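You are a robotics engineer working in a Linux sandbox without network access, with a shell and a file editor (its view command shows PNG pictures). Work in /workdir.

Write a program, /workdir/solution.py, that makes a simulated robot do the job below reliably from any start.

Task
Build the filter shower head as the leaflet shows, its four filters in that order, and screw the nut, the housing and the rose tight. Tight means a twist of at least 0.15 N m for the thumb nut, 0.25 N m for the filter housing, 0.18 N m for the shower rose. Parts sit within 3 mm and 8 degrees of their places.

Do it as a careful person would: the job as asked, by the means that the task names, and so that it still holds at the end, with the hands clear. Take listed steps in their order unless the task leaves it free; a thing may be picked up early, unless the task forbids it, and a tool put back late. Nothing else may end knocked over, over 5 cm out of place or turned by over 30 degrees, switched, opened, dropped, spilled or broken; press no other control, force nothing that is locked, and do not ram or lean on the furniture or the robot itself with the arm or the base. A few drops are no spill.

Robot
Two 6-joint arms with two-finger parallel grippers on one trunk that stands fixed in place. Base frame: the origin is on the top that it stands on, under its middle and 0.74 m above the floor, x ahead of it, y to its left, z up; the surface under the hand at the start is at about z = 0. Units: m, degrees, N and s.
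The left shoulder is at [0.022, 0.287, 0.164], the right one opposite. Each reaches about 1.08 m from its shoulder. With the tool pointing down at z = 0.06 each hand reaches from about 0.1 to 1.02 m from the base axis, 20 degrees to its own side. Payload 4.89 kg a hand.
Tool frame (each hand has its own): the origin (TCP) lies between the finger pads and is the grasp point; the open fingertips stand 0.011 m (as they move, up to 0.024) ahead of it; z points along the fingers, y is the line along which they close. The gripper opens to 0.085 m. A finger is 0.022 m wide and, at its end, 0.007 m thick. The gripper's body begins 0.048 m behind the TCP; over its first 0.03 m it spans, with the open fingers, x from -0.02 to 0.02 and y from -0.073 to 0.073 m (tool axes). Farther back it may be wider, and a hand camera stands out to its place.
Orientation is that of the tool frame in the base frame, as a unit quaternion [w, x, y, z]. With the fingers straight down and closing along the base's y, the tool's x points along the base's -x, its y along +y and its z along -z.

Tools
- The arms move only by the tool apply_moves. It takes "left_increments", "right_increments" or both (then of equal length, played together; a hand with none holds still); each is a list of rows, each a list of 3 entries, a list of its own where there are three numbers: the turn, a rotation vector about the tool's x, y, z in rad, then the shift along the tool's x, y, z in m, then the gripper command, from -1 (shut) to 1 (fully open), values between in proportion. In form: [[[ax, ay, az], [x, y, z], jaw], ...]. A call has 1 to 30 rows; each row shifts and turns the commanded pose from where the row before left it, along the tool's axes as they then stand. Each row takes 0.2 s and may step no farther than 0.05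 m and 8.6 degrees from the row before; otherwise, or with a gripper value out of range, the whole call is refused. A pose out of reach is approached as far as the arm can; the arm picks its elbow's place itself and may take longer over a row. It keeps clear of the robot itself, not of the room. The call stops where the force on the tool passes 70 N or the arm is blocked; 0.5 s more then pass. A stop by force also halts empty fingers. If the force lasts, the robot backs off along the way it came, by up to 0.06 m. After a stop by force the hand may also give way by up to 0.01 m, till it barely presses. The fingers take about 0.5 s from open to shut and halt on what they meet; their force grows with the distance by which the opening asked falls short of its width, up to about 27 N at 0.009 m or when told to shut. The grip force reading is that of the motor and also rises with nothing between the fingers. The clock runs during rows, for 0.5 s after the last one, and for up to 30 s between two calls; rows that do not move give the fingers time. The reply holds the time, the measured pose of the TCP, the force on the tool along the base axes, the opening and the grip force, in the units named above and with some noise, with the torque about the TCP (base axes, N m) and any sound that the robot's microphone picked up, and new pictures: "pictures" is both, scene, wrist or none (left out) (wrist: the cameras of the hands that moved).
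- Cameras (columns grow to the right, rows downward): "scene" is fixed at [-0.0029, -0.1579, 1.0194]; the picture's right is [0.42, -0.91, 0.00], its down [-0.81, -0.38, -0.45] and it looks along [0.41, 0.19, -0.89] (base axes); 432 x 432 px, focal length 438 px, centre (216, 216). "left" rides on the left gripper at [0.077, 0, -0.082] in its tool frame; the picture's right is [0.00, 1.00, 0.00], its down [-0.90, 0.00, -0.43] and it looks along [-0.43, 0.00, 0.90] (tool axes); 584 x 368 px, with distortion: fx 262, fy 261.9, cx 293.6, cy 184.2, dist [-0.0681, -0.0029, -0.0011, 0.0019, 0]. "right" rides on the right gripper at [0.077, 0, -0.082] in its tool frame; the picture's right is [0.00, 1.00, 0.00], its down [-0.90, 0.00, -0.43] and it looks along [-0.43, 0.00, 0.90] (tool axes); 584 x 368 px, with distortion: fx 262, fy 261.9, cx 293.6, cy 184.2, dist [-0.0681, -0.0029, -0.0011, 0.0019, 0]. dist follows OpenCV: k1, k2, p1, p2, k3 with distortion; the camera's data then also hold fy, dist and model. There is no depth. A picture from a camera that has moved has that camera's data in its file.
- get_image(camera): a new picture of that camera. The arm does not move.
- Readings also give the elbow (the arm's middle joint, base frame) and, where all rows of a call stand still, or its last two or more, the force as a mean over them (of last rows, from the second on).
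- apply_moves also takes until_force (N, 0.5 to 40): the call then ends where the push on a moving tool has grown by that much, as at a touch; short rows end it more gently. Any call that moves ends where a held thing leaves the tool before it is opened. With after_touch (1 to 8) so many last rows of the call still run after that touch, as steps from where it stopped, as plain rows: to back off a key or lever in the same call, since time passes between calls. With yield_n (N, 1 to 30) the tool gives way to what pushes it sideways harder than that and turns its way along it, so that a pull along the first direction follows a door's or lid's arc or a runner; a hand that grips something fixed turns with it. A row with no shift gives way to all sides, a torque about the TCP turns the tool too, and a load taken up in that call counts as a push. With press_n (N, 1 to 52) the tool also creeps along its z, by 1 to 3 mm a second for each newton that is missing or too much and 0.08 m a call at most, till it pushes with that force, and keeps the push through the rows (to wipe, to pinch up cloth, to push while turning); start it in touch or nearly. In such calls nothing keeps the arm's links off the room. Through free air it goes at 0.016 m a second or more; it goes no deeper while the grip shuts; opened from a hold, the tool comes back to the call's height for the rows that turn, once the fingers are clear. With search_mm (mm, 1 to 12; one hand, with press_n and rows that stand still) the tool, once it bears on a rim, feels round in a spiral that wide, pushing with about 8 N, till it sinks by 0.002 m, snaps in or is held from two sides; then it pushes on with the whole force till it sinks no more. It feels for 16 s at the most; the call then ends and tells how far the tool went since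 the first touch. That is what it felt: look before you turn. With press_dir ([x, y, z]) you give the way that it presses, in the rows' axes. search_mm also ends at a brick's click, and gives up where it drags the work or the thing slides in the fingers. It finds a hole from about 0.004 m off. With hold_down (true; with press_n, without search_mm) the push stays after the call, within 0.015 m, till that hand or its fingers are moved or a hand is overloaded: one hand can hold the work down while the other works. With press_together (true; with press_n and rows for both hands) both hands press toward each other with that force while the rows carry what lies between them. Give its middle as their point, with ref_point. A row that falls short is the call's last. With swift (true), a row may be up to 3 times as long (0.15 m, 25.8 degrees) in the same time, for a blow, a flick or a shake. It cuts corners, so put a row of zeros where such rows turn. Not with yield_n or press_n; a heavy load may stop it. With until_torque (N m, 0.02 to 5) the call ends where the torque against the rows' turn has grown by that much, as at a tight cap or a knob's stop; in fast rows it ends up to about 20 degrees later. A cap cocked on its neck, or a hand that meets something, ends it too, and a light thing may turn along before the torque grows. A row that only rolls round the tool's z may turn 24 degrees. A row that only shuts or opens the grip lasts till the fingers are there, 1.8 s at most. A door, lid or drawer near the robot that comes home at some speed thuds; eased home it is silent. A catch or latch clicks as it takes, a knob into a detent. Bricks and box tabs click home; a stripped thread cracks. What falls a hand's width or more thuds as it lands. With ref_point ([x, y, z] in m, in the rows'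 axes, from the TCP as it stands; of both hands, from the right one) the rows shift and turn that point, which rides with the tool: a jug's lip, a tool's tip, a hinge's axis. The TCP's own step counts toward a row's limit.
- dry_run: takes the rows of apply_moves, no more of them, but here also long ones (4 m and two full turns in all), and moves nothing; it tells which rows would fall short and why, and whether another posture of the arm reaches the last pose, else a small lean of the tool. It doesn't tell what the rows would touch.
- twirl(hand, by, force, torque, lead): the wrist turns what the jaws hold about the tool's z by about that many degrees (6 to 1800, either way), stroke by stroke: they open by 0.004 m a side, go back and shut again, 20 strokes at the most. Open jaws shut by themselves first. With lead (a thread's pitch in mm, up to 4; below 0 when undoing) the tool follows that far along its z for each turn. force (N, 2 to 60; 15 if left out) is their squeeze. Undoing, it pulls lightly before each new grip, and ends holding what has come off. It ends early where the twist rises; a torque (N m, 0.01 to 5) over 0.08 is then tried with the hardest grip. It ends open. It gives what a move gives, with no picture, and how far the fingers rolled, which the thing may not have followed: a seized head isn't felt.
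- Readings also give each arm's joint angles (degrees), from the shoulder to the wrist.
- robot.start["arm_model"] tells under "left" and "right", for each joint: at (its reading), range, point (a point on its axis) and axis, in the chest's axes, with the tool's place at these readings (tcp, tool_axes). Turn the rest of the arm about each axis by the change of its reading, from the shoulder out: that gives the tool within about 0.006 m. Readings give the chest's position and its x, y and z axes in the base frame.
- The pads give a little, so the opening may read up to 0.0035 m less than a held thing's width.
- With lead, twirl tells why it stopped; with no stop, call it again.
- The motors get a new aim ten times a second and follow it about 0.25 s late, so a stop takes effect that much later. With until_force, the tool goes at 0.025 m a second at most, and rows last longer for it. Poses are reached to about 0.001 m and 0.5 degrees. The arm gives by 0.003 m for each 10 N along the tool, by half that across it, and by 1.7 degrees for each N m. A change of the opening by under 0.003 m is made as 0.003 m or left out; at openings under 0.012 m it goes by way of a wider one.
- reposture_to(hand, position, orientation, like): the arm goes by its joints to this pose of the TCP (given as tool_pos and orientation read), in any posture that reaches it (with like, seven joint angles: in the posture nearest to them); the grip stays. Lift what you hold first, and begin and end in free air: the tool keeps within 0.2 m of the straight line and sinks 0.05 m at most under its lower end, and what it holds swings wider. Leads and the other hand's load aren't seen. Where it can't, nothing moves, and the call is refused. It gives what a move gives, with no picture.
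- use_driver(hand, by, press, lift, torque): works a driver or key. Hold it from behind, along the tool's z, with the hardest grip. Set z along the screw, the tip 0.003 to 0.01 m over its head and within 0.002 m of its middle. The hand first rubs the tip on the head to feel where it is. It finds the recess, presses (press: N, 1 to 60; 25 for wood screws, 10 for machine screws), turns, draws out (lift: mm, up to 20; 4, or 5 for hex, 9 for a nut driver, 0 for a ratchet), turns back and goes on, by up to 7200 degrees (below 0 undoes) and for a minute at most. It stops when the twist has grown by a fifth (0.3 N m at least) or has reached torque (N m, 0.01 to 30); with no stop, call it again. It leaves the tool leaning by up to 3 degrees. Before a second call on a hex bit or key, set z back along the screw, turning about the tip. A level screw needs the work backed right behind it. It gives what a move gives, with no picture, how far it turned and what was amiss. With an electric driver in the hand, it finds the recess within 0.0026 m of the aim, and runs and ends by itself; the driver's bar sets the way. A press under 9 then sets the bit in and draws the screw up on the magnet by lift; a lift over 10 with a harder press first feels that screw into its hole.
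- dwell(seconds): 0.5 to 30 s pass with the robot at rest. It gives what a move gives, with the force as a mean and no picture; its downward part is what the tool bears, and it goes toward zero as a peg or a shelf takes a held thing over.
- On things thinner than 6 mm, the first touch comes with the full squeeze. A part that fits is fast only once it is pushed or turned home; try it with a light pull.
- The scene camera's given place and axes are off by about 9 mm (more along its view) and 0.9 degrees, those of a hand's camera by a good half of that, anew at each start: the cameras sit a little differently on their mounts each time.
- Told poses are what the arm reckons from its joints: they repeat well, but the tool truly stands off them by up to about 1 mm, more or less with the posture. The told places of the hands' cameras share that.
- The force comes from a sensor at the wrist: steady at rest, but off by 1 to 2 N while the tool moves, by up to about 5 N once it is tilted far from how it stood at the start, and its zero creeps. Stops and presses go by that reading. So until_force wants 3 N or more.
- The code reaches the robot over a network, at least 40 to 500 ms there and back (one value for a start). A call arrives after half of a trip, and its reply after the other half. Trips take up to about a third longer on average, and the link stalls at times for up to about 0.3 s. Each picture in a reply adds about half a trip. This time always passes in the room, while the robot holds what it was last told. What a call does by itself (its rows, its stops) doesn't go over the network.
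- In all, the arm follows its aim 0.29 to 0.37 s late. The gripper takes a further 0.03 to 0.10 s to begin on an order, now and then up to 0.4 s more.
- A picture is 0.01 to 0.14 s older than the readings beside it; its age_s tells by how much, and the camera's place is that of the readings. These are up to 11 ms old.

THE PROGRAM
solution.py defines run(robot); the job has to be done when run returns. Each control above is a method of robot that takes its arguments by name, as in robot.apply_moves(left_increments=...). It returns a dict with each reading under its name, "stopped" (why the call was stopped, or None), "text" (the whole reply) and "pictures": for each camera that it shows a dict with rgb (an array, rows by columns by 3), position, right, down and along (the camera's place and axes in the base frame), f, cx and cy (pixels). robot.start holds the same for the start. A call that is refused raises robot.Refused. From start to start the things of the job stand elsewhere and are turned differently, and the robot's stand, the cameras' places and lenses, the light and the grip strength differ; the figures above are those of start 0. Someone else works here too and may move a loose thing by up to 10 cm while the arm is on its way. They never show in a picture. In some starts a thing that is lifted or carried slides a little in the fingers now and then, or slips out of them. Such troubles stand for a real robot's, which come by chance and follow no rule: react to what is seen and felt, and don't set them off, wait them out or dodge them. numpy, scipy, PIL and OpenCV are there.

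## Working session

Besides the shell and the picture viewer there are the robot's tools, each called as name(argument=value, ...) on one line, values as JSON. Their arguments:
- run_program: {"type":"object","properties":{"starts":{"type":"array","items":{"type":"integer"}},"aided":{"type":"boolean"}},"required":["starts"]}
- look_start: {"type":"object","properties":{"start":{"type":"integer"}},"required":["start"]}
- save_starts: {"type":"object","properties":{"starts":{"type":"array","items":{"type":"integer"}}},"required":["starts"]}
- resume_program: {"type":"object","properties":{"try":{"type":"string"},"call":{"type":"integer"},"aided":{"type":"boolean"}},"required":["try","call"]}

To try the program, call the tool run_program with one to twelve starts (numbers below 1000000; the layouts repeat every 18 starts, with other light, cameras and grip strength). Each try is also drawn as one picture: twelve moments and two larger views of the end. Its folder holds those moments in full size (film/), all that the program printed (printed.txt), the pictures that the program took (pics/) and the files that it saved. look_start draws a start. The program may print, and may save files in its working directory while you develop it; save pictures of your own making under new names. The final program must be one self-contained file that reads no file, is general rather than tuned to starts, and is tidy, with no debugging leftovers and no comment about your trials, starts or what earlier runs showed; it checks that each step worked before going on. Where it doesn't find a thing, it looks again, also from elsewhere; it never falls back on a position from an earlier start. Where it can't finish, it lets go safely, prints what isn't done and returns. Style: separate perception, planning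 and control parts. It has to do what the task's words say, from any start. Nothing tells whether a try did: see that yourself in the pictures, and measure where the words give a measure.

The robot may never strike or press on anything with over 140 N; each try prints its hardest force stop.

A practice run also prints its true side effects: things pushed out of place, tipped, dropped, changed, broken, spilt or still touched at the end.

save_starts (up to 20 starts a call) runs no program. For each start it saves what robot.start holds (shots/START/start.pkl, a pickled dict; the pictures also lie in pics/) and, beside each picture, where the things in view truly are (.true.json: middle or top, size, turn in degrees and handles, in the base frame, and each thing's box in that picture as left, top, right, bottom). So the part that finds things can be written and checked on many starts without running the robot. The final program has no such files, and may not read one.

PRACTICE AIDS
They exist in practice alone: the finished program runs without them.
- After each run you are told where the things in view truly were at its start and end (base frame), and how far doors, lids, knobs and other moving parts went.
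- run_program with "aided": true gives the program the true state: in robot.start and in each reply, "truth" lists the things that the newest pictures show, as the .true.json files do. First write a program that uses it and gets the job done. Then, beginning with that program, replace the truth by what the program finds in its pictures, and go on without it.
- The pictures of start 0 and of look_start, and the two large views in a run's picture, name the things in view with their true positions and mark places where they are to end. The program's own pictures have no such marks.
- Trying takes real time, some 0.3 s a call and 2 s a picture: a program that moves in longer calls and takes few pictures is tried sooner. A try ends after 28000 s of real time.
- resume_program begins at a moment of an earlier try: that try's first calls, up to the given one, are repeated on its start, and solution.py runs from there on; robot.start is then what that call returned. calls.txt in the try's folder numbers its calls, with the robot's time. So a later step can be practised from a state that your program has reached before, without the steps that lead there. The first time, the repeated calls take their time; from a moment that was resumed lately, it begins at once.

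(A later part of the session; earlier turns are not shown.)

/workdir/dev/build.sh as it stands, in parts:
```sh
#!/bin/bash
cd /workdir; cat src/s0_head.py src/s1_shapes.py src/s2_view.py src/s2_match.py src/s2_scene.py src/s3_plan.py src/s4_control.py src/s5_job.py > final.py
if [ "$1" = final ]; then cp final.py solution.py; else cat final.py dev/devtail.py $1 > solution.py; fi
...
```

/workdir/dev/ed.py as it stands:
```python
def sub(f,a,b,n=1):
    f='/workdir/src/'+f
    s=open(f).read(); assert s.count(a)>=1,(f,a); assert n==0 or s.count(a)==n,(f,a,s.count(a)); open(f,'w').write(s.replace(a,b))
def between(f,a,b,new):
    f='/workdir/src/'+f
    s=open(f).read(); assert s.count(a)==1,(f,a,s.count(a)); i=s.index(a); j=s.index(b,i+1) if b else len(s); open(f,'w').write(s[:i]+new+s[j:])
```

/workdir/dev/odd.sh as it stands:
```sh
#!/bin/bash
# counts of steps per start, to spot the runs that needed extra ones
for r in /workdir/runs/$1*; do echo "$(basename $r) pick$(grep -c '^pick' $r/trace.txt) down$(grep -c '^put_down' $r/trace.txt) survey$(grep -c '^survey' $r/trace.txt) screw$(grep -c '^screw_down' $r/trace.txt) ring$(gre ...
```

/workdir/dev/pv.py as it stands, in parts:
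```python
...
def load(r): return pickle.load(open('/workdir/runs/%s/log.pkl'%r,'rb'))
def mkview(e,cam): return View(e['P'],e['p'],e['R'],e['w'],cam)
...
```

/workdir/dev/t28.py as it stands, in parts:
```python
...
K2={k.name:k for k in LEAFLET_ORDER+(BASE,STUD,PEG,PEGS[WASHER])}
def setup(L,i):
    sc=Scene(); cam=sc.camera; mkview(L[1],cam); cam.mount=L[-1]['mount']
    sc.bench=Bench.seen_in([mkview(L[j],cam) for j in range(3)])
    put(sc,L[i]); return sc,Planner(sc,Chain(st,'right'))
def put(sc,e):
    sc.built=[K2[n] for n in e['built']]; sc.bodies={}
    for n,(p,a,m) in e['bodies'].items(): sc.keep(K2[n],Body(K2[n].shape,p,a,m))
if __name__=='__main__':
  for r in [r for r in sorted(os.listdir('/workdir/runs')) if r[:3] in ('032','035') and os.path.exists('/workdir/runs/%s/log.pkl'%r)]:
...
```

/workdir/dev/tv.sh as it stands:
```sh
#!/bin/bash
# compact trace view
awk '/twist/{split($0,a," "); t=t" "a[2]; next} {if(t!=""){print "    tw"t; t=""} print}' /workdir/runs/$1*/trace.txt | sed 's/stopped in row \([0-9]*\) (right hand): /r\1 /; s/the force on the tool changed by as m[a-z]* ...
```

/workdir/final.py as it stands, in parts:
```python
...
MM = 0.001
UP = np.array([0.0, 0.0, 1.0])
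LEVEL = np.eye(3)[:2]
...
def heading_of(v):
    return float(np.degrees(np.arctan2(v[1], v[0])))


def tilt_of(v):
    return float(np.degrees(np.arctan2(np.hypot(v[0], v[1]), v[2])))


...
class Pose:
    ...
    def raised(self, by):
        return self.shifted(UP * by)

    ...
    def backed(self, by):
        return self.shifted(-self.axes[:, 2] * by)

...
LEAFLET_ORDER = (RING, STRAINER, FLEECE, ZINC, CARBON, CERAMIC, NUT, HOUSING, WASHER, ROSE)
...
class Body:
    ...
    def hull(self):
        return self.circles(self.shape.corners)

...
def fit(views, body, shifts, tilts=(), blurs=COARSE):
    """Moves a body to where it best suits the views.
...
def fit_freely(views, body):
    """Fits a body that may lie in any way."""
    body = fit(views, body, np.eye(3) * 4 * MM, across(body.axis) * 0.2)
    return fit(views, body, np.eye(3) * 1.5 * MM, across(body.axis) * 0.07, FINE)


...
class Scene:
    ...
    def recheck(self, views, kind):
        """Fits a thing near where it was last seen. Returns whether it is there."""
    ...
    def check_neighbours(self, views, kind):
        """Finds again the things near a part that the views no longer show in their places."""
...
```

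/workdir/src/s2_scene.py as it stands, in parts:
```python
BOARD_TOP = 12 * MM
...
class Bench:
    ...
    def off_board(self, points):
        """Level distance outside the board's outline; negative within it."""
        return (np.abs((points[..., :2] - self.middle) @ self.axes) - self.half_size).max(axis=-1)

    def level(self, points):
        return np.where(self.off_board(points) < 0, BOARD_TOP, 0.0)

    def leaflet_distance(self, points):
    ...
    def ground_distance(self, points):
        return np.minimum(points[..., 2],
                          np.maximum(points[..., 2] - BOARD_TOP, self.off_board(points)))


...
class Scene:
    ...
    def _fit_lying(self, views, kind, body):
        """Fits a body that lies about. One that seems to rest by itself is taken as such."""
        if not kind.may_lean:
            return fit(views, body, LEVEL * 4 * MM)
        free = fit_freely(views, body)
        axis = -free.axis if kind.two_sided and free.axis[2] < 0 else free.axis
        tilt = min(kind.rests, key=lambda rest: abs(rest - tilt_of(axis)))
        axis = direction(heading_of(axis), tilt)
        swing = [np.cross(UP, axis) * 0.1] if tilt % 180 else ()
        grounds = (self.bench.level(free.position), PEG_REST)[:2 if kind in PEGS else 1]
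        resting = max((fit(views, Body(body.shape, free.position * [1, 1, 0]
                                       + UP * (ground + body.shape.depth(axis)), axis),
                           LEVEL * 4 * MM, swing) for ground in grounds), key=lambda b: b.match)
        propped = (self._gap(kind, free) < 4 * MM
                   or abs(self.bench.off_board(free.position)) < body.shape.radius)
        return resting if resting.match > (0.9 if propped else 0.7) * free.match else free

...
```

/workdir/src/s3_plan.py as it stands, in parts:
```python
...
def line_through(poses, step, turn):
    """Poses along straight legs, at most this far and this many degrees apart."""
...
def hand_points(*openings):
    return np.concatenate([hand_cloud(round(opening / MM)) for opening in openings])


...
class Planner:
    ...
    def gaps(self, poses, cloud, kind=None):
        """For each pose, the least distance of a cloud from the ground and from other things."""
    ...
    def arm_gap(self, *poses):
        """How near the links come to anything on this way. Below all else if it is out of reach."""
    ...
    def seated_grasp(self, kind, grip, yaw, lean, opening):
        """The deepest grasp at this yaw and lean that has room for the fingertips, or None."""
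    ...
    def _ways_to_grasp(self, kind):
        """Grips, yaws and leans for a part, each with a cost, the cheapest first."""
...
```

run_program(starts=[322,320,321,318,309,306], aided=true)

```text
start 322: the program ran to its end; ended at 1404 s after 566 calls; force stops 0; side effects: none; picture: runs/044_start322/film.png
truly, at the start (base frame, m): sealing ring middle [0.295, 0.08, 0.023], turned -90.0 degrees; strainer middle [0.446, -0.016, 0.016], turned 110.0 degrees; fleece filter middle [0.372, 0.217, 0.02], turned 172.0 degrees; zinc filter middle [0.382, 0.062, 0.02], turned -16.0 degrees; carbon filter middle [0.429, 0.257, 0.02], turned 89.0 degrees; ceramic filter middle [0.5, 0.209, 0.02], turned 45.0 degrees; washer middle [0.295, -0.275, 0.023], turned -90.0 degrees; thumb nut middle [0.322, -0.204, 0.018], turned 13.0 degrees; filter housing middle [0.491, -0.13, 0.039], turned 101.0 degrees; shower rose middle [0.471, -0.295, 0.033], turned -42.0 degrees; shower head leaflet middle [0.644, -0.145, 0.133], turned -92.0 degrees; shower parts board middle [0.375, -0.06, 0.012], turned -90.0 degrees; filter base middle [0.325, -0.06, 0.088], turned -90.0 degrees
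truly, at the end (base frame, m): sealing ring middle [0.324, -0.061, 0.07], turned -110.0 degrees; strainer middle [0.324, -0.062, 0.084], turned 70.0 degrees; fleece filter middle [0.324, -0.061, 0.096], turned -169.0 degrees; zinc filter middle [0.324, -0.062, 0.112], turned -40.0 degrees; carbon filter middle [0.325, -0.062, 0.128], turned 67.0 degrees; ceramic filter middle [0.324, -0.061, 0.144], turned 28.0 degrees; washer middle [0.324, -0.061, 0.175], turned -108.0 degrees; thumb nut middle [0.324, -0.061, 0.157], turned -21.0 degrees; filter housing middle [0.324, -0.061, 0.129], turned -120.0 degrees; shower rose middle [0.324, -0.061, 0.198], turned -70.0 degrees; shower head leaflet middle [0.644, -0.145, 0.133], turned -92.0 degrees; filter base middle [0.324, -0.061, 0.088], turned -91.0 degrees; shower parts board middle [0.375, -0.06, 0.012], turned -90.0 degrees
fleece filter: it left the fingers
The shower head is built and tight.
calls 566 pics 72 t1403 cpu41

start 320: the program ran to its end; ended at 1028 s after 520 calls; force stops 0; side effects: none; picture: runs/044_start320/film.png
truly, at the start (base frame, m): sealing ring middle [0.295, 0.08, 0.023], turned -90.0 degrees; strainer middle [0.479, -0.077, 0.016], turned -81.0 degrees; fleece filter middle [0.314, 0.183, 0.02], turned 43.0 degrees; zinc filter middle [0.414, 0.089, 0.02], turned -57.0 degrees; carbon filter middle [0.447, 0.259, 0.02], turned 156.0 degrees; ceramic filter middle [0.444, 0.166, 0.02], turned -52.0 degrees; washer middle [0.295, -0.275, 0.023], turned -90.0 degrees; thumb nut middle [0.328, -0.385, 0.018], turned -80.0 degrees; filter housing middle [0.441, -0.251, 0.039], turned -156.0 degrees; shower rose middle [0.357, -0.308, 0.033], turned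 82.0 degrees; shower head leaflet middle [0.629, -0.028, 0.133], turned -88.0 degrees; shower parts board middle [0.375, -0.06, 0.012], turned -90.0 degrees; filter base middle [0.325, -0.06, 0.088], turned -90.0 degrees
truly, at the end (base frame, m): sealing ring middle [0.323, -0.061, 0.07], turned -109.0 degrees; strainer middle [0.323, -0.06, 0.084], turned -104.0 degrees; fleece filter middle [0.323, -0.061, 0.096], turned 22.0 degrees; zinc filter middle [0.323, -0.061, 0.112], turned -77.0 degrees; carbon filter middle [0.323, -0.061, 0.128], turned 134.0 degrees; ceramic filter middle [0.324, -0.06, 0.144], turned -74.0 degrees; washer middle [0.323, -0.06, 0.175], turned -111.0 degrees; filter housing middle [0.323, -0.06, 0.129], turned -44.0 degrees; shower rose middle [0.323, -0.06, 0.198], turned 53.0 degrees; filter base middle [0.323, -0.06, 0.088], turned -91.0 degrees; shower parts board middle [0.375, -0.06, 0.012], turned -90.0 degrees; shower head leaflet middle [0.629, -0.028, 0.133], turned -88.0 degrees
thumb nut: the hand has no room to take it
The shower head is built and tight.
calls 520 pics 74 t1028 cpu41

start 321: the program ran to its end; ended at 1244 s after 611 calls; force stops 0; side effects: none; picture: runs/044_start321/film.png
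truly, at the start (base frame, m): sealing ring middle [0.295, 0.08, 0.023], turned -90.0 degrees; strainer middle [0.48, -0.173, 0.016], turned 92.0 degrees; fleece filter middle [0.38, 0.205, 0.02], turned -120.0 degrees; zinc filter middle [0.481, 0.028, 0.02], turned -22.0 degrees; carbon filter middle [0.474, 0.23, 0.02], turned -11.0 degrees; ceramic filter middle [0.46, 0.165, 0.02], turned -90.0 degrees; washer middle [0.295, -0.275, 0.023], turned -90.0 degrees; thumb nut middle [0.313, -0.166, 0.018], turned 101.0 degrees; filter housing middle [0.404, -0.178, 0.039], turned -137.0 degrees; shower rose middle [0.426, -0.285, 0.033], turned -56.0 degrees; shower head leaflet middle [0.635, 0.005, 0.133], turned -86.0 degrees; shower parts board middle [0.375, -0.06, 0.012], turned -90.0 degrees; filter base middle [0.325, -0.06, 0.088], turned -90.0 degrees
truly, at the end (base frame, m): sealing ring middle [0.324, -0.06, 0.07], turned -110.0 degrees; strainer middle [0.324, -0.061, 0.084], turned 71.0 degrees; fleece filter middle [0.324, -0.06, 0.096], turned -140.0 degrees; zinc filter middle [0.323, -0.06, 0.112], turned -46.0 degrees; carbon filter middle [0.325, -0.06, 0.128], turned -78.0 degrees; ceramic filter middle [0.324, -0.059, 0.144], turned -98.0 degrees; washer middle [0.324, -0.06, 0.175], turned -152.0 degrees; thumb nut middle [0.324, -0.06, 0.157], turned 70.0 degrees; filter housing middle [0.324, -0.06, 0.129], turned -54.0 degrees; shower rose middle [0.324, -0.06, 0.198], turned -84.0 degrees; filter base middle [0.324, -0.06, 0.088], turned -91.0 degrees; shower parts board middle [0.375, -0.06, 0.012], turned -90.0 degrees; shower head leaflet middle [0.635, 0.005, 0.133], turned -86.0 degrees
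strainer: it left the fingers
The shower head is built and tight.
calls 611 pics 83 t1244 cpu49

start 318: the program ran to its end; ended at 747 s after 293 calls; force stops 0; side effects: none; picture: runs/044_start318/film.png
truly, at the start (base frame, m): sealing ring middle [0.295, 0.08, 0.023], turned -90.0 degrees; strainer middle [0.504, -0.138, 0.016], turned -13.0 degrees; fleece filter middle [0.487, 0.232, 0.02], turned 154.0 degrees; zinc filter middle [0.441, -0.021, 0.02], turned -20.0 degrees; carbon filter middle [0.315, 0.182, 0.02], turned 12.0 degrees; ceramic filter middle [0.399, 0.181, 0.02], turned -105.0 degrees; washer middle [0.295, -0.275, 0.023], turned -90.0 degrees; thumb nut middle [0.337, -0.196, 0.018], turned -126.0 degrees; filter housing middle [0.459, -0.223, 0.039], turned -98.0 degrees; shower rose middle [0.494, -0.349, 0.033], turned -26.0 degrees; shower head leaflet middle [0.64, -0.06, 0.133], turned -90.0 degrees; shower parts board middle [0.375, -0.06, 0.012], turned -90.0 degrees; filter base middle [0.325, -0.06, 0.088], turned -90.0 degrees
truly, at the end (base frame, m): sealing ring middle [0.325, -0.06, 0.07], turned -108.0 degrees; strainer middle [0.504, -0.138, 0.016], turned -13.0 degrees; fleece filter middle [0.487, 0.232, 0.02], turned 154.0 degrees; zinc filter middle [0.441, -0.021, 0.02], turned -20.0 degrees; carbon filter middle [0.315, 0.182, 0.02], turned 12.0 degrees; ceramic filter middle [0.399, 0.181, 0.02], turned -105.0 degrees; washer middle [0.295, -0.275, 0.023], turned -90.0 degrees; thumb nut middle [0.337, -0.196, 0.018], turned -126.0 degrees; filter housing middle [0.446, -0.224, 0.039], turned -178.0 degrees; shower rose middle [0.494, -0.349, 0.033], turned -26.0 degrees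; filter base middle [0.325, -0.06, 0.088], turned -90.0 degrees; shower parts board middle [0.375, -0.06, 0.012], turned -90.0 degrees; shower head leaflet middle [0.64, -0.06, 0.133], turned -90.0 degrees
strainer: the hand has no room to take it
strainer: the hand has no room to take it
strainer: the hand has no room to take it
strainer: the hand has no room to take it
strainer: the arm has no free way
strainer: the hand has no room to take it
strainer: the hand has no room to take it
strainer: the hand has no room to take it
strainer: the hand has no room to take it
strainer: the hand has no room to take it
strainer: the hand has no room to take it
strainer: the fingers did not close on it
strainer: the hand has no room to take it
strainer: the hand has no room to take it
strainer: the hand has no room to take it
strainer: the hand has no room to take it
Stopped: the strainer could not be built in
Not built in: strainer, fleece filter, zinc filter, carbon filter, ceramic filter, thumb nut, filter housing, washer, shower rose
calls 293 pics 96 t747 cpu137

start 309: the program ran to its end; ended at 1156 s after 536 calls; force stops 0; side effects: none; picture: runs/044_start309/film.png
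truly, at the start (base frame, m): sealing ring middle [0.295, 0.08, 0.023], turned -90.0 degrees; strainer middle [0.479, -0.092, 0.016], turned 161.0 degrees; fleece filter middle [0.446, 0.242, 0.02], turned 155.0 degrees; zinc filter middle [0.491, 0.076, 0.02], turned 71.0 degrees; carbon filter middle [0.354, 0.231, 0.02], turned -169.0 degrees; ceramic filter middle [0.381, 0.167, 0.02], turned -60.0 degrees; thumb nut middle [0.344, -0.355, 0.018], turned 94.0 degrees; filter housing middle [0.402, -0.192, 0.039], turned -153.0 degrees; shower rose middle [0.428, -0.418, 0.023], turned -66.0 degrees; shower head leaflet middle [0.632, -0.054, 0.133], turned -89.0 degrees; shower parts board middle [0.375, -0.06, 0.012], turned -90.0 degrees; filter base middle [0.325, -0.06, 0.088], turned -90.0 degrees
truly, at the end (base frame, m): sealing ring middle [0.323, -0.06, 0.07], turned -109.0 degrees; strainer middle [0.322, -0.06, 0.084], turned 140.0 degrees; fleece filter middle [0.323, -0.06, 0.096], turned 133.0 degrees; zinc filter middle [0.323, -0.059, 0.112], turned 49.0 degrees; carbon filter middle [0.323, -0.059, 0.128], turned 169.0 degrees; ceramic filter middle [0.323, -0.059, 0.144], turned -81.0 degrees; washer middle [0.323, -0.06, 0.175], turned -112.0 degrees; filter housing middle [0.323, -0.06, 0.129], turned -104.0 degrees; shower rose middle [0.323, -0.06, 0.198], turned -112.0 degrees; filter base middle [0.323, -0.06, 0.088], turned -91.0 degrees; shower parts board middle [0.374, -0.06, 0.012], turned -90.0 degrees; shower head leaflet middle [0.632, -0.054, 0.133], turned -89.0 degrees
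The shower head is built and tight.
calls 536 pics 72 t1156 cpu54

start 306: the program ran to its end; ended at 1125 s after 527 calls; force stops 0; side effects: none; picture: runs/044_start306/film.png
truly, at the start (base frame, m): sealing ring middle [0.295, 0.08, 0.023], turned -90.0 degrees; strainer middle [0.405, 0.119, 0.016], turned -13.0 degrees; fleece filter middle [0.399, 0.204, 0.02], turned 95.0 degrees; zinc filter middle [0.441, -0.073, 0.02], turned 170.0 degrees; carbon filter middle [0.295, 0.209, 0.02], turned 116.0 degrees; ceramic filter middle [0.502, 0.242, 0.02], turned 54.0 degrees; washer middle [0.295, -0.275, 0.023], turned -90.0 degrees; thumb nut middle [0.342, -0.217, 0.018], turned 5.0 degrees; filter housing middle [0.452, -0.249, 0.039], turned 21.0 degrees; shower rose middle [0.465, -0.354, 0.033], turned 40.0 degrees; shower head leaflet middle [0.651, -0.108, 0.133], turned -89.0 degrees; shower parts board middle [0.375, -0.06, 0.012], turned -90.0 degrees; filter base middle [0.325, -0.06, 0.088], turned -90.0 degrees
truly, at the end (base frame, m): sealing ring middle [0.323, -0.061, 0.07], turned -105.0 degrees; strainer middle [0.324, -0.061, 0.084], turned -29.0 degrees; fleece filter middle [0.324, -0.062, 0.096], turned 77.0 degrees; zinc filter middle [0.323, -0.061, 0.112], turned 106.0 degrees; carbon filter middle [0.324, -0.061, 0.128], turned 99.0 degrees; ceramic filter middle [0.324, -0.061, 0.144], turned 35.0 degrees; washer middle [0.323, -0.061, 0.175], turned -108.0 degrees; thumb nut middle [0.323, -0.061, 0.157], turned -20.0 degrees; filter housing middle [0.323, -0.061, 0.129], turned -104.0 degrees; shower rose middle [0.323, -0.061, 0.198], turned 11.0 degrees; filter base middle [0.323, -0.061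, 0.088], turned -87.0 degrees; shower head leaflet middle [0.651, -0.108, 0.133], turned -89.0 degrees; shower parts board middle [0.375, -0.06, 0.012], turned -90.0 degrees
The shower head is built and tight.
calls 527 pics 71 t1125 cpu42
```

```bash
cd /workdir && dev/tv.sh 044_start318 220 | head -120; dev/odd.sh 044
```

```text
get_ready #0 t0
 mount [3.6 -6.9 -0.3 9.4 -5.6 1.2] 
  filter base [324.4 -59.8 12.0] t0 m0.44  
  thumb nut [336.0 -195.3 17.5] t0 m0.64  
  washer [294.3 -274.4 23.0] t0 m0.76  
  washer's peg [294.3 -274.4 18.0] t0 m0.00  
  ceramic filter [398.7 181.5 20.0] t0 m0.48  
  zinc filter [440.2 -20.6 20.0] t0 m0.44  
  carbon filter [314.6 182.2 20.0] t0 m0.46  
  sealing ring [294.4 80.1 23.0] t0 m0.61  
  ring's peg [294.4 80.1 18.0] t0 m0.00  
  fleece filter [486.5 232.2 20.0] t0 m0.68  
  strainer [503.6 -137.5 16.1] t3 m0.55  
  spare stud [403.9 -303.5 18.0] t0 m0.54  
  shower rose [493.4 -348.4 33.0] t0 m0.54  
  filter housing [459.0 -222.4 39.3] t90 m0.38 
approach #21 t49 sealing ring
  approach L11 [294.2 80.6 23.0] t0 m0.64 T[295.0 80.0 23.0] t0 grip1 yaw-56 lean0 open65 depth9.5
pick #27 t77 sealing ring
put_down #41 t102
    stop#43 {'until_force': 3} r8 touch [370.9 90.2 34.8] [0.2, 0.1, 1.3] [-0.05, 0.07, -0.01]
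approach #45 t112 sealing ring
  approach L13 [369.8 89.9 14.0] t0 m0.75 T[371.0 90.0 14.0] t0 grip0 yaw-11 lean0 open16 depth0.8
pick #50 t121 sealing ring
    stop#58 {'until_force': 4} r11 touch [369.9 89.8 35.9] [-0.1, 0.0, 0.2] [0.0, -0.02, 0.02]
  hold L14 [0.7 0.8 21.8] lean-0.2 side-0.0 m0.27 T[-1.0 0.3 21.6] t1 w31.3 g0.0
put_on #61 t140
  hold L15 [1.0 -0.0 21.8] lean-0.2 side0.0 m0.27 T[-1.1 0.1 21.9] t1 w31.3 g0.1
  base [324.2 -59.8 12.0] t0 m0.62 T[325.0 -60.0 88.0] t0
  lower True below entry 70.6 over seat 25.4 [ 0.1  0.7 -0.3]
  inspect L16 [324.7 -61.3 70.0] t0 m0.61 T[325.0 -60.0 70.0] t0 base [324.7 -61.3 12.0] t0 m0.38 T[325.0 -60.0 88.0] t0
approach #75 t170 strainer
  !! approach #77 the hand has no room to take it
survey #77 t175 strainer
  inspect L21 None T[504.0 -138.0 16.0] t0 base [324.6 -61.4 12.0] t0 m0.40 T[325.0 -60.0 88.0] t0
  found [503.4 -137.7 15.9] t3 m0.58 T[504.0 -138.0 16.0] t0
approach #89 t205 strainer
  !! approach #91 the hand has no room to take it
survey #91 t210 strainer
  inspect L26 None T[504.0 -138.0 16.0] t0 base [324.7 -61.4 12.0] t0 m0.39 T[325.0 -60.0 88.0] t0
  found [486.4 232.2 24.2] t0 m0.41 T[504.0 -138.0 16.0] t0
approach #102 t240 strainer
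  !! approach #104 the hand has no room to take it
survey #104 t245 strainer
  inspect L31 None T[504.0 -138.0 16.0] t0 base [324.9 -61.3 12.0] t0 m0.38 T[325.0 -60.0 88.0] t0
  found [474.6 -232.3 32.8] t110 m0.32 T[504.0 -138.0 16.0] t0
approach #114 t274 strainer
  !! approach #116 the hand has no room to take it
survey #116 t279 strainer
  inspect L36 None T[504.0 -138.0 16.0] t0 base [325.0 -61.5 12.0] t0 m0.34 T[325.0 -60.0 88.0] t0
  found [645.8 -632.2 18.3] t47 m0.51 T[504.0 -138.0 16.0] t0
approach #126 t307 strainer
  !! approach #126 the arm has no free way
survey #126 t307 strainer
  inspect L40 None T[504.0 -138.0 16.0] t0 base [324.8 -60.9 12.0] t0 m0.41 T[325.0 -60.0 88.0] t0
  found [487.6 233.6 25.5] t117 m0.44 T[504.0 -138.0 16.0] t0
approach #137 t335 strainer
  !! approach #139 the hand has no room to take it
survey #139 t340 strainer
  inspect L45 None T[504.0 -138.0 16.0] t0 base [324.9 -61.3 12.0] t0 m0.40 T[325.0 -60.0 88.0] t0
  found [442.3 -176.7 29.0] t78 m0.24 T[504.0 -138.0 16.0] t0
approach #150 t371 strainer
  !! approach #152 the hand has no room to take it
survey #152 t376 strainer
  inspect L50 None T[504.0 -138.0 16.0] t0 base [325.1 -60.8 12.0] t0 m0.38 T[325.0 -60.0 88.0] t0
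  found [475.2 -235.1 32.3] t110 m0.32 T[504.0 -138.0 16.0] t0
approach #163 t405 strainer
  !! approach #166 the hand has no room to take it
survey #166 t411 strainer
  inspect L55 None T[504.0 -138.0 16.0] t0 base [324.9 -61.0 12.0] t0 m0.41 T[325.0 -60.0 88.0] t0
  found [486.4 232.1 24.2] t1 m0.41 T[504.0 -138.0 16.0] t0
approach #177 t440 strainer
  !! approach #179 the hand has no room to take it
survey #179 t445 strainer
  inspect L60 None T[504.0 -138.0 16.0] t0 base [324.9 -60.7 12.0] t0 m0.40 T[325.0 -60.0 88.0] t0
  found [442.5 -176.6 29.0] t78 m0.24 T[504.0 -138.0 16.0] t0
approach #189 t475 strainer
  !! approach #191 the hand has no room to take it
survey #191 t480 strainer
  inspect L65 None T[504.0 -138.0 16.0] t0 base [324.8 -60.8 12.0] t0 m0.40 T[325.0 -60.0 88.0] t0
  found [503.5 -137.6 15.8] t2 m0.58 T[504.0 -138.0 16.0] t0
approach #201 t508 strainer
  !! approach #204 the hand has no room to take it
survey #204 t515 strainer
  inspect L70 [318.2 -45.3 90.8] t14 m0.22 T[504.0 -138.0 16.0] t0 base [325.2 -60.6 12.0] t0 m0.40 T[325.0 -60.0 88.0] t0
  found [318.2 -45.3 90.8] t14 m0.22 T[504.0 -138.0 16.0] t0
approach #214 t543 strainer
  approach L75 [324.0 -60.9 97.8] t8 m0.34 T[504.0 -138.0 16.0] t0 grip0 yaw-132 lean30 open52 depth8.0
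pick #229 t584 strainer
  !! pick #240 the fingers did not close on it
survey #240 t603 strainer
  inspect L79 None T[504.0 -138.0 16.0] t0 base [325.2 -60.7 12.0] t0 m0.38 T[325.0 -60.0 88.0] t0
  found [447.9 -182.4 36.6] t93 m0.23 T[504.0 -138.0 16.0] t0
approach #250 t632 strainer
  !! approach #252 the hand has no room to take it
survey #252 t636 strainer
  inspect L84 None T[504.0 -138.0 16.0] t0 base [324.7 -60.9 12.0] t0 m0.38 T[325.0 -60.0 88.0] t0
  found [447.1 -182.1 36.7] t94 m0.24 T[504.0 -138.0 16.0] t0
approach #263 t666 strainer
  !! approach #265 the hand has no room to take it
survey #265 t670 strainer
  inspect L89 None T[504.0 -138.0 16.0] t0 base [324.8 -60.4 12.0] t0 m0.38 T[325.0 -60.0 88.0] t0
  found [475.0 -235.1 34.4] t109 m0.31 T[504.0 -138.0 16.0] t0
approach #275 t698 strainer
  !! approach #277 the hand has no room to take it
survey #277 t702 strainer
  inspect L94 None T[504.0 -138.0 16.0] t0 base [324.8 -60.4 12.0] t0 m0.42 T[325.0 -60.0 88.0] t0
  found [487.0 233.1 27.7] t116 m0.40 T[504.0 -138.0 16.0] t0
approach #288 t732 strainer
  !! approach #291 the hand has no room to take it
044_start306 pick12 down2 survey0 screw3 ring0 press0 search2  | The shower head is built and tight.;
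044_start309 pick12 down2 survey0 screw3 ring0 press1 search0  | The shower head is built and tight.;
044_start318 pick3 down1 survey15 screw0 ring0 press0 search0  | strainer: the hand has no room to take it;strainer: the hand has no room to take it;strainer: the hand has no room to take it;strainer: the hand has no room to take it;strainer: the arm has no free wa
044_start320 pick11 down1 survey1 screw3 ring0 press0 search0  | thumb nut: the hand has no room to take it;The shower head is built and tight.;
044_start321 pick13 down1 survey1 screw3 ring0 press2 search1  | strainer: it left the fingers;The shower head is built and tight.;
044_start322 pick12 down1 survey1 screw3 ring0 press0 search0  | fleece filter: it left the fingers;The shower head is built and tight.;
```

View /workdir/runs/044_start318/film.png

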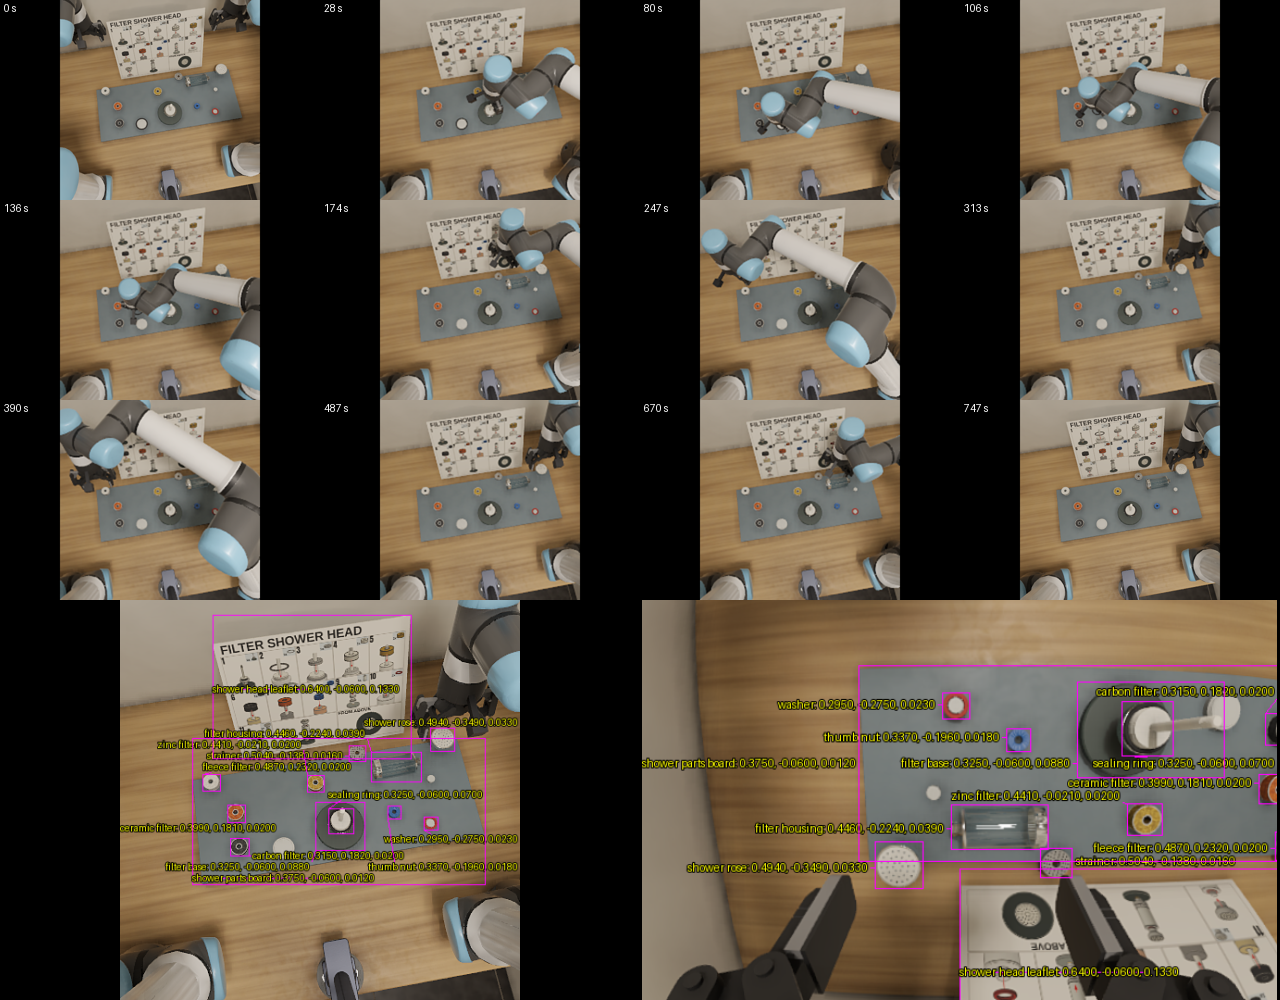

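```bash
cd /workdir && cat dev/pv.py dev/t29.py | head -80; cat > dev/t37.py <<'EOF'
exec(open('/workdir/dev/t28.py').read().split("if __name__")[0])
r=sys.argv[1]; i=int(sys.argv[2]); kind=K2[sys.argv[3]]
L=load(r); sc,pl=setup(L,i); print(sc.bench)
v=mkview(L[i],sc.camera); print(sc.recheck([v],kind)); sc.recheck([v],kind); sc.check_neighbours([v],kind)
for k,b in sc.bodies.items(): print(k.name,(b.position*1000).round(1),'t%.1f h%.0f'%(tilt_of(b.axis),heading_of(b.axis)),'%.2f'%b.match)
for base_cost,grip,yaw,lean in pl._ways_to_grasp(kind)[:60]:
    for opening in grip.approaches:
        g=pl.seated_grasp(kind,grip,yaw,lean,opening)
        if not g: print('%.1f yaw%.0f lean%.0f o%.0f'%(base_cost,yaw,lean,opening*1000),'no seat'); continue
        pose,before=g.pose,g.pose.backed(pl.STANDOFF)
        poses=line_through([pose.raised(0.16),pose,before,before.raised(0.1)],0.02,90)
        gr,th=pl.gaps(poses,hand_points(opening),kind)
        print('%.1f yaw%.0f lean%.0f o%.0f'%(base_cost,yaw,lean,opening*1000),'ground %.1f things %.1f arm %.0f'%(gr.min()*1000,th.min()*1000,1000*pl.arm_gap(before.raised(0.1),before,pose)))
EOF
python3 dev/t37.py 044_start318 17 strainer
```

```text
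# dev harness for perception
import pickle,glob,time,sys
for f in sorted(glob.glob('/workdir/src/s[012]_*.py'),key=lambda f:['head','shapes','view','match','scene'].index(f.split('_')[-1][:-3])): exec(compile(open(f).read(),f,'exec'))
np.set_printoptions(precision=2,suppress=True,linewidth=170)
RUNS=[r.split('/')[-1] for r in sorted(glob.glob('/workdir/runs/02[01]*'))]
KINDS={k.name:k for k in LEAFLET_ORDER+(BASE,)}
def load(r): return pickle.load(open('/workdir/runs/%s/log.pkl'%r,'rb'))
def mkview(e,cam): return View(e['P'],e['p'],e['R'],e['w'],cam)
def draw(view,bodies,r=None,out=300,c=None):
    c=bodies[0].position if c is None else c; r=r or bodies[0].shape.size*1.3
    u=view.project(c); s=r*view.focal/np.linalg.norm(c-view.position)*1.1; k=out/(2*s)
    M=np.array([[k,0,out/2-k*u[0]],[0,k,out/2-k*u[1]]]); im=view.rgb*(0.6+0.4*view.clear[...,None])
    im=cv2.warpAffine(((im[:,:,::-1]/255)**0.8*255).astype(np.uint8),M,(out,out),flags=cv2.INTER_CUBIC)
    for b in bodies:
        e=view.position-b.position; d=np.linalg.norm(e); f=unit(e-b.axis*(e@b.axis)+1e-9); F=np.array([f,np.cross(b.axis,f),b.axis])
        E,_,Pp=b.shape.sight(round(np.degrees(np.arccos(e@b.axis/d))),round(d,2))
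        for p in view.project(E@F+b.position)@M[:,:2].T+M[:,2]: cv2.circle(im,(int(p[0]*16),int(p[1]*16)),14,(0,0,255),-1,cv2.LINE_AA,4)
    return im
def label(im,s): cv2.putText(im,s,(3,12),0,0.42,(0,255,255),1); return im
def grid(ims,cols,f='/workdir/v/a.png'):
    h,w=ims[0].shape[:2]; M=np.zeros(((len(ims)+cols-1)//cols*h,cols*w,3),np.uint8)
    for k,i in enumerate(ims): M[k//cols*h:k//cols*h+h,k%cols*w:k%cols*w+w]=i
    cv2.imwrite(f,M)
def true_body(t):
    k=KINDS[t['name']]; c=np.array(t['centre'])
    if k is BASE: c[2]=0.012
    if k is NUT and t['tilt']==0: c[2]=t['foot_top_z'][0]+0.0055
    return Body(k.shape,c)
exec(open('/workdir/dev/t28.py').read().split("if __name__")[0])
for r in [r for r in sorted(os.listdir('/workdir/runs')) if r[:3] in ('032','035') and os.path.exists('/workdir/runs/%s/log.pkl'%r)]:
    L=load(r); sc,pl=setup(L,0); out=[]; seen=set()
    for i,e in enumerate(L):
        if e['tag']!='approach': continue
        put(sc,e); kind=LEAFLET_ORDER[len(e['built'])]
        if kind not in sc.bodies: continue
        b=sc.bodies[kind]; key=(kind.name,tuple(np.round(b.position/0.01)))
        if key in seen: continue
        seen.add(key)
        t0=time.time()
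        vp=pl.viewpoint(b.position,-45,15,0.24)
        try: g=pl.grasp(kind,[])
        except Setback as ex: print(r,i,kind.name,b.position*1000,'FAIL',ex); continue
        t1=time.time(); bf=g.pose.backed(0.065); rt=pl.route(vp,bf,0.06); ag=pl.arm_gap(vp,*rt)
        if g.pose.lean or ag<0.04 or len(rt)>5 or t1-t0>1: print(r,'L%d'%i,kind.name,b.position*1000,'t%.0f'%tilt_of(b.axis),'vp',(vp.position-b.position)*1000,'grip',GRIPS[kind].index(g.grip),'yaw%.0f lean%.0f'%(g.pose.yaw,g.pose.lean),'gap %.0f'%(ag*1000),len(rt),'%.1fs %.1fs'%(t1-t0,time.time()-t1))
Bench(middle=array([ 0.37, -0.06]), axes=array([[ 0., -1.],
       [ 1.,  0.]]), half_size=array([0.34, 0.13]), leaflet_foot=np.float64(0.5460000000000004), leaflet_span=(np.float64(-0.2699999999999997), np.float64(0.1500000000000007)), side_walls=(np.float64(-0.6399999999999999), np.float64(0.5280000000000011)))
True
filter base [324.7 -61.3  12. ] t0.0 h0 0.38
thumb nut [ 336.  -195.3   17.5] t0.0 h0 0.64
washer [ 294.3 -274.4   23. ] t0.0 h0 0.76
washer's peg [ 294.3 -274.4   18. ] t0.0 h0 0.00
ceramic filter [398.7 181.5  20. ] t0.0 h0 0.48
zinc filter [440.2 -20.6  20. ] t0.0 h0 0.44
carbon filter [314.6 182.2  20. ] t0.0 h0 0.46
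ring's peg [294.4  80.1  18. ] t0.0 h0 0.00
fleece filter [486.5 232.2  20. ] t0.0 h0 0.68
strainer [ 504.9 -139.5   11.3] t12.0 h132 0.79
spare stud [ 403.9 -303.5   18. ] t0.0 h0 0.54
shower rose [ 493.4 -348.4   33. ] t0.0 h0 0.54
filter housing [ 459.  -222.4   39.3] t90.0 h-88 0.38
0.6 yaw-48 lean-10 o52 no seat
0.6 yaw-48 lean-10 o46 no seat
0.8 yaw-48 lean0 o52 no seat
0.8 yaw-48 lean0 o46 no seat
1.0 yaw132 lean10 o52 no seat
1.0 yaw132 lean10 o46 no seat
1.3 yaw132 lean0 o52 no seat
1.3 yaw132 lean0 o46 no seat
1.5 yaw-48 lean-25 o52 no seat
1.5 yaw-48 lean-25 o46 no seat
1.6 yaw132 lean20 o52 no seat
1.6 yaw132 lean20 o46 no seat
2.1 yaw-42 lean-10 o52 no seat
2.1 yaw-42 lean-10 o46 no seat
2.1 yaw-54 lean-10 o52 no seat
2.1 yaw-54 lean-10 o46 no seat
2.3 yaw-42 lean0 o52 no seat
2.3 yaw-42 lean0 o46 no seat
2.4 yaw-54 lean0 o52 no seat
2.4 yaw-54 lean0 o46 no seat
2.5 yaw126 lean10 o52 no seat
2.5 yaw126 lean10 o46 no seat
2.5 yaw138 lean10 o52 no seat
2.5 yaw138 lean10 o46 no seat
2.7 yaw126 lean0 o52 no seat
2.7 yaw126 lean0 o46 no seat
2.8 yaw138 lean0 o52 no seat
2.8 yaw138 lean0 o46 no seat
3.0 yaw-42 lean-25 o52 no seat
3.0 yaw-42 lean-25 o46 no seat
3.0 yaw126 lean20 o52 no seat
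3.0 yaw126 lean20 o46 no seat
3.1 yaw-54 lean-25 o52 no seat
3.1 yaw-54 lean-25 o46 no seat
3.1 yaw138 lean20 o52 no seat
3.1 yaw138 lean20 o46 no seat
4.6 yaw-48 lean10 o52 no seat
4.6 yaw-48 lean10 o46 no seat
5.0 yaw132 lean-10 o52 no seat
5.0 yaw132 lean-10 o46 no seat
5.3 yaw132 lean30 o52 no seat
5.3 yaw132 lean30 o46 no seat
5.3 yaw-48 lean20 o52 no seat
5.3 yaw-48 lean20 o46 no seat
6.1 yaw-42 lean10 o52 no seat
6.1 yaw-42 lean10 o46 no seat
6.1 yaw-48 lean30 o52 no seat
6.1 yaw-48 lean30 o46 no seat
6.1 yaw-54 lean10 o52 no seat
6.1 yaw-54 lean10 o46 no seat
6.1 yaw132 lean-25 o52 no seat
6.1 yaw132 lean-25 o46 no seat
6.4 yaw132 lean45 o52 no seat
6.4 yaw132 lean45 o46 no seat
6.5 yaw126 lean-10 o52 no seat
6.5 yaw126 lean-10 o46 no seat
6.5 yaw138 lean-10 o52 no seat
6.5 yaw138 lean-10 o46 no seat
6.8 yaw126 lean30 o52 no seat
6.8 yaw126 lean30 o46 no seat
6.8 yaw-42 lean20 o52 no seat
6.8 yaw-42 lean20 o46 no seat
6.8 yaw138 lean30 o52 no seat
6.8 yaw138 lean30 o46 no seat
6.9 yaw-54 lean20 o52 no seat
6.9 yaw-54 lean20 o46 no seat
7.2 yaw-48 lean45 o52 no seat
7.2 yaw-48 lean45 o46 no seat
7.4 yaw132 lean58 o52 no seat
7.4 yaw132 lean58 o46 no seat
7.6 yaw-42 lean30 o52 no seat
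7.6 yaw-42 lean30 o46 no seat
7.6 yaw126 lean-25 o52 no seat
7.6 yaw126 lean-25 o46 no seat
7.6 yaw-54 lean30 o52 no seat
7.6 yaw-54 lean30 o46 no seat
7.7 yaw138 lean-25 o52 no seat
7.7 yaw138 lean-25 o46 no seat
7.9 yaw126 lean45 o52 no seat
7.9 yaw126 lean45 o46 no seat
8.0 yaw138 lean45 o52 no seat
8.0 yaw138 lean45 o46 no seat
8.2 yaw-48 lean58 o52 no seat
8.2 yaw-48 lean58 o46 no seat
8.7 yaw-42 lean45 o52 no seat
8.7 yaw-42 lean45 o46 no seat
8.7 yaw-54 lean45 o52 no seat
8.7 yaw-54 lean45 o46 no seat
8.9 yaw126 lean58 o52 no seat
8.9 yaw126 lean58 o46 no seat
8.9 yaw138 lean58 o52 no seat
8.9 yaw138 lean58 o46 no seat
9.7 yaw-42 lean58 o52 no seat
9.7 yaw-42 lean58 o46 no seat
9.7 yaw-54 lean58 o52 no seat
9.7 yaw-54 lean58 o46 no seat
```

```bash
cd /workdir && cat > dev/t38.py <<'EOF'
# replay the approach rechecks against the truth
exec(open('/workdir/dev/t28.py').read().split("if __name__")[0])
from multiprocessing import Pool
def one(r):
    try: L=load(r)
    except Exception: return []
    sc,pl=setup(L,0); out=[]; n=0
    for i,e in enumerate(L):
        if e['tag']!='approach' or len(e['built'])>9: continue
        put(sc,e); kind=LEAFLET_ORDER[len(e['built'])]; t=e['truth'].get(kind.name)
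        if kind not in sc.bodies or not t: continue
        c=np.array(t['centre'])
        if np.linalg.norm(sc.bodies[kind].position-c)>0.02: continue
        vs=[mkview(e,sc.camera)]; ok=sc.recheck(vs,kind)
        if L[i-1]['tag']=='approach': vs=[mkview(L[i-1],sc.camera)]+vs
        sc.recheck(vs,kind); b=sc.bodies[kind]; n+=1
        tb=tilt_of(b.axis); tt=t['tilt']
        if kind.two_sided: tb=min(tb,180-tb); tt=min(tt,180-tt)
        d=(b.position-c)*1000
        if not ok or np.linalg.norm(d)>3 or abs(tb-tt)>3.5: out.append('%s L%d %s v%d ok%d d%s t%.0f T%.0f m%.2f at %s'%(r,i,kind.name,len(vs),ok,d.round(1),tb,tt,b.match,(c*1000).round()))
    return out+['#%d'%n]
if __name__=='__main__':
    R=[r for r in sorted(os.listdir('/workdir/runs')) if r[:3] in sys.argv[1:]]
    n=0
    for o in Pool(6).map(one,R):
        for l in o:
            if l[0]=='#': n+=int(l[1:])
            else: print(l)
    print(n)
EOF
nproc; export OMP_NUM_THREADS=1 OPENBLAS_NUM_THREADS=1; time python3 dev/t38.py 032 035 036 037 038 039 040 041 044 > /tmp/a.txt; cat /tmp/a.txt
```

```text
2multiprocessing.pool.RemoteTraceback: 
"""
Traceback (most recent call last):
  File "/workdir/dev/t38.py", line 7, in one
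    sc,pl=setup(L,0); out=[]; n=0
          ~~~~~^^^^^
  File "<string>", line 11, in setup
IndexError: list index out of range
"""

The above exception was the direct cause of the following exception:

Traceback (most recent call last):
  File "/workdir/dev/t38.py", line 25, in <module>
    for o in Pool(6).map(one,R):
             ~~~~~~~~~~~^^^^^^^
IndexError: list index out of range

real	1m8.157s
user	2m7.015s
sys	0m3.664s
```

```bash
cd /workdir && sed -i 's/    sc,pl=setup(L,0); out=\[\]; n=0/    if len(L)<12 or L[0]["tag"]!="get_ready": return []\n    sc,pl=setup(L,0); out=[]; n=0/; s/Pool(6)/Pool(2)/' dev/t38.py; export OMP_NUM_THREADS=1 OPENBLAS_NUM_THREADS=1; time python3 dev/t38.py 032 035 036 037 038 039 040 041 044 > /tmp/a.txt; cat /tmp/a.txt
```

```text
032_start252 L66 ceramic filter v1 ok1 d[ 3.1 -2.7 -4. ] t15 T0 m0.65 at [502. 242.  20.]
032_start252 L67 ceramic filter v2 ok1 d[ 2.2 -2.1 -2.4] t9 T0 m0.63 at [502. 242.  20.]
032_start253 L29 zinc filter v1 ok1 d[ 1.8 -3.1 -4.6] t18 T0 m0.59 at [501.  97.  20.]
032_start256 L22 fleece filter v1 ok1 d[ 2.8 -3.  -3.3] t18 T0 m0.82 at [381. 272.  20.]
032_start258 L22 strainer v1 ok1 d[-6.3  6.8 19. ] t11 T0 m0.64 at [325. -60.  84.]
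032_start258 L24 strainer v2 ok1 d[-4.5  3.4  3.4] t1 T0 m0.46 at [325. -60.  84.]
035_start272 L50 filter housing v1 ok1 d[ 2.5  0.8 -2.9] t91 T90 m0.34 at [431. 115.  39.]
035_start277 L65 washer v1 ok1 d[-0.1 -0.7 -3.3] t21 T24 m0.57 at [324. -65. 183.]
035_start277 L67 washer v2 ok1 d[-1.4  0.4 -1.9] t39 T24 m0.68 at [324. -65. 183.]
035_start277 L68 washer v2 ok1 d[-0.9  0.3 -1.5] t19 T24 m0.78 at [324. -65. 183.]
035_start277 L69 washer v2 ok1 d[-0.8  0.4 -1.7] t20 T24 m0.70 at [324. -65. 183.]
035_start278 L52 ceramic filter v2 ok1 d[-0.7  1.1  0.7] t42 T36 m0.56 at [510. 217.  18.]
035_start283 L23 fleece filter v1 ok1 d[ 0.2  0.4 -3.8] t32 T33 m0.73 at [461. 248.  18.]
035_start283 L33 fleece filter v1 ok1 d[ 0.1  0.6 -3.6] t32 T33 m0.72 at [461. 248.  18.]
035_start283 L38 fleece filter v1 ok1 d[ 0.2  0.9 -3.3] t33 T33 m0.73 at [461. 248.  18.]
035_start283 L43 fleece filter v1 ok1 d[-0.1  0.7 -3.2] t33 T33 m0.73 at [461. 248.  18.]
035_start283 L48 fleece filter v1 ok1 d[-0.   0.8 -3.2] t32 T33 m0.73 at [461. 248.  18.]
040_start296 L38 ceramic filter v1 ok1 d[ 1.  -1.3 -3.6] t35 T36 m0.53 at [510. 217.  18.]
040_start297 L13 sealing ring v2 ok1 d[ 0.6 -1.4  1. ] t0 T17 m0.41 at [252.  76.  22.]
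040_start297 L31 fleece filter v1 ok1 d[ 1.4 -2.4 -2.1] t24 T24 m0.72 at [467. 235.  15.]
040_start299 L37 ceramic filter v1 ok1 d[ 3.1 -1.7 -3.7] t16 T0 m0.65 at [503. 196.  20.]
040_start299 L38 ceramic filter v2 ok1 d[ 2.3 -0.9 -2.2] t9 T0 m0.63 at [503. 196.  20.]
040_start301 L22 strainer v1 ok1 d[-0.1  0.4  6.7] t14 T0 m0.47 at [275. -59.  84.]
040_start301 L32 strainer v1 ok1 d[0.5 0.4 4.9] t19 T0 m0.48 at [275. -60.  84.]
040_start301 L43 fleece filter v1 ok1 d[ 1.3 -1.3 -2.9] t33 T33 m0.71 at [461. 248.  18.]
041_start300 L21 strainer v2 ok1 d[ 2.7  2.7 -4.8] t15 T0 m0.71 at [ 504. -138.   16.]
041_start300 L25 fleece filter v1 ok1 d[ 2.3 -1.  -2.7] t15 T0 m0.85 at [487. 232.  20.]
041_start302 L49 thumb nut v1 ok1 d[ 2.  -3.1 -4.4] t19 T0 m0.79 at [ 328. -385.   18.]
041_start303 L19 strainer v1 ok1 d[ 1.2 -2.4 -4.1] t12 T0 m0.72 at [ 480. -173.   16.]
041_start305 L25 fleece filter v1 ok1 d[ 1.4 -2.2 -4.4] t18 T0 m0.84 at [484. 173.  20.]
041_start305 L36 carbon filter v1 ok1 d[  2.   -3.3 -16.8] t32 T30 m0.51 at [513. 239.  17.]
041_start305 L60 filter housing v1 ok1 d[ 0.9 -0.1 -3.2] t90 T89 m0.24 at [488. -49.  39.]
044_start306 L38 ceramic filter v1 ok1 d[ 1.7 -3.  -4.4] t16 T0 m0.67 at [502. 242.  20.]
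044_start318 L17 strainer v1 ok1 d[ 0.9 -1.5 -4.7] t12 T0 m0.79 at [ 504. -138.   16.]
044_start318 L22 strainer v1 ok1 d[ 0.9 -1.5 -4.7] t19 T0 m0.79 at [ 504. -138.   16.]
044_start318 L66 strainer v1 ok1 d[ 0.8 -1.4 -4.6] t17 T0 m0.82 at [ 504. -138.   16.]
044_start320 L45 thumb nut v1 ok1 d[ 1.6 -1.3 -6.1] t15 T0 m0.80 at [ 328. -385.   18.]
044_start320 L50 thumb nut v1 ok1 d[ 1.3 -1.5 -5.2] t16 T0 m0.80 at [ 328. -385.   18.]
044_start321 L69 washer v2 ok1 d[ 0.1 -0.1 -1.4] t26 T19 m0.68 at [324. -61. 183.]
044_start321 L72 washer v2 ok1 d[ 0.4  0.8 -2. ] t34 T19 m0.68 at [324. -61. 183.]
733
real	0m59.343s
user	1m52.330s
sys	0m2.890s
```

```bash
cd /workdir && cat > /tmp/e.py <<'EOF'
exec(open('/workdir/dev/ed.py').read())
sub('s2_scene.py','''    def level(self, points):
        return np.where(self.off_board(points) < 0, BOARD_TOP, 0.0)''','''    def level(self, points):
        """The height of what a part with its middle there would rest on."""
        return np.where(self.off_board(points) < 6 * MM, BOARD_TOP, 0.0)''')
sub('s2_scene.py','''        free = fit_freely(views, body)
        axis = -free''','''        free = fit_freely(views, body)
        sunk = -self.bench.ground_distance(free.hull()).min()
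        if sunk > 1.5 * MM:
            free = fit(views, replace(free, position=free.position + UP * sunk), LEVEL * 3 * MM)
        axis = -free''')
EOF
python3 /tmp/e.py;  export OMP_NUM_THREADS=1 OPENBLAS_NUM_THREADS=1; time python3 dev/t38.py 032 035 036 037 038 039 040 041 044 > /tmp/b.txt; cat /tmp/b.txt
```

```text
032_start258 L22 strainer v1 ok1 d[-6.3  6.8 19. ] t11 T0 m0.64 at [325. -60.  84.]
032_start258 L24 strainer v2 ok1 d[-4.5  3.4  3.4] t1 T0 m0.46 at [325. -60.  84.]
035_start277 L65 washer v1 ok1 d[-0.1 -0.7 -3.3] t21 T24 m0.57 at [324. -65. 183.]
035_start277 L67 washer v2 ok1 d[-1.4  0.4 -1.9] t39 T24 m0.68 at [324. -65. 183.]
035_start277 L68 washer v2 ok1 d[-0.9  0.3 -1.5] t19 T24 m0.78 at [324. -65. 183.]
035_start277 L69 washer v2 ok1 d[-0.8  0.4 -1.7] t20 T24 m0.70 at [324. -65. 183.]
035_start278 L52 ceramic filter v2 ok1 d[-0.7  1.1  0.7] t42 T36 m0.56 at [510. 217.  18.]
040_start297 L13 sealing ring v2 ok1 d[ 0.6 -1.4  1. ] t0 T17 m0.41 at [252.  76.  22.]
040_start301 L22 strainer v1 ok1 d[-0.1  0.4  6.7] t14 T0 m0.47 at [275. -59.  84.]
040_start301 L32 strainer v1 ok1 d[0.5 0.4 4.9] t19 T0 m0.48 at [275. -60.  84.]
044_start321 L69 washer v2 ok1 d[ 0.1 -0.1 -1.4] t26 T19 m0.68 at [324. -61. 183.]
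044_start321 L72 washer v2 ok1 d[ 0.4  0.8 -2. ] t34 T19 m0.68 at [324. -61. 183.]
733
real	1m7.019s
user	2m7.071s
sys	0m2.210s
```

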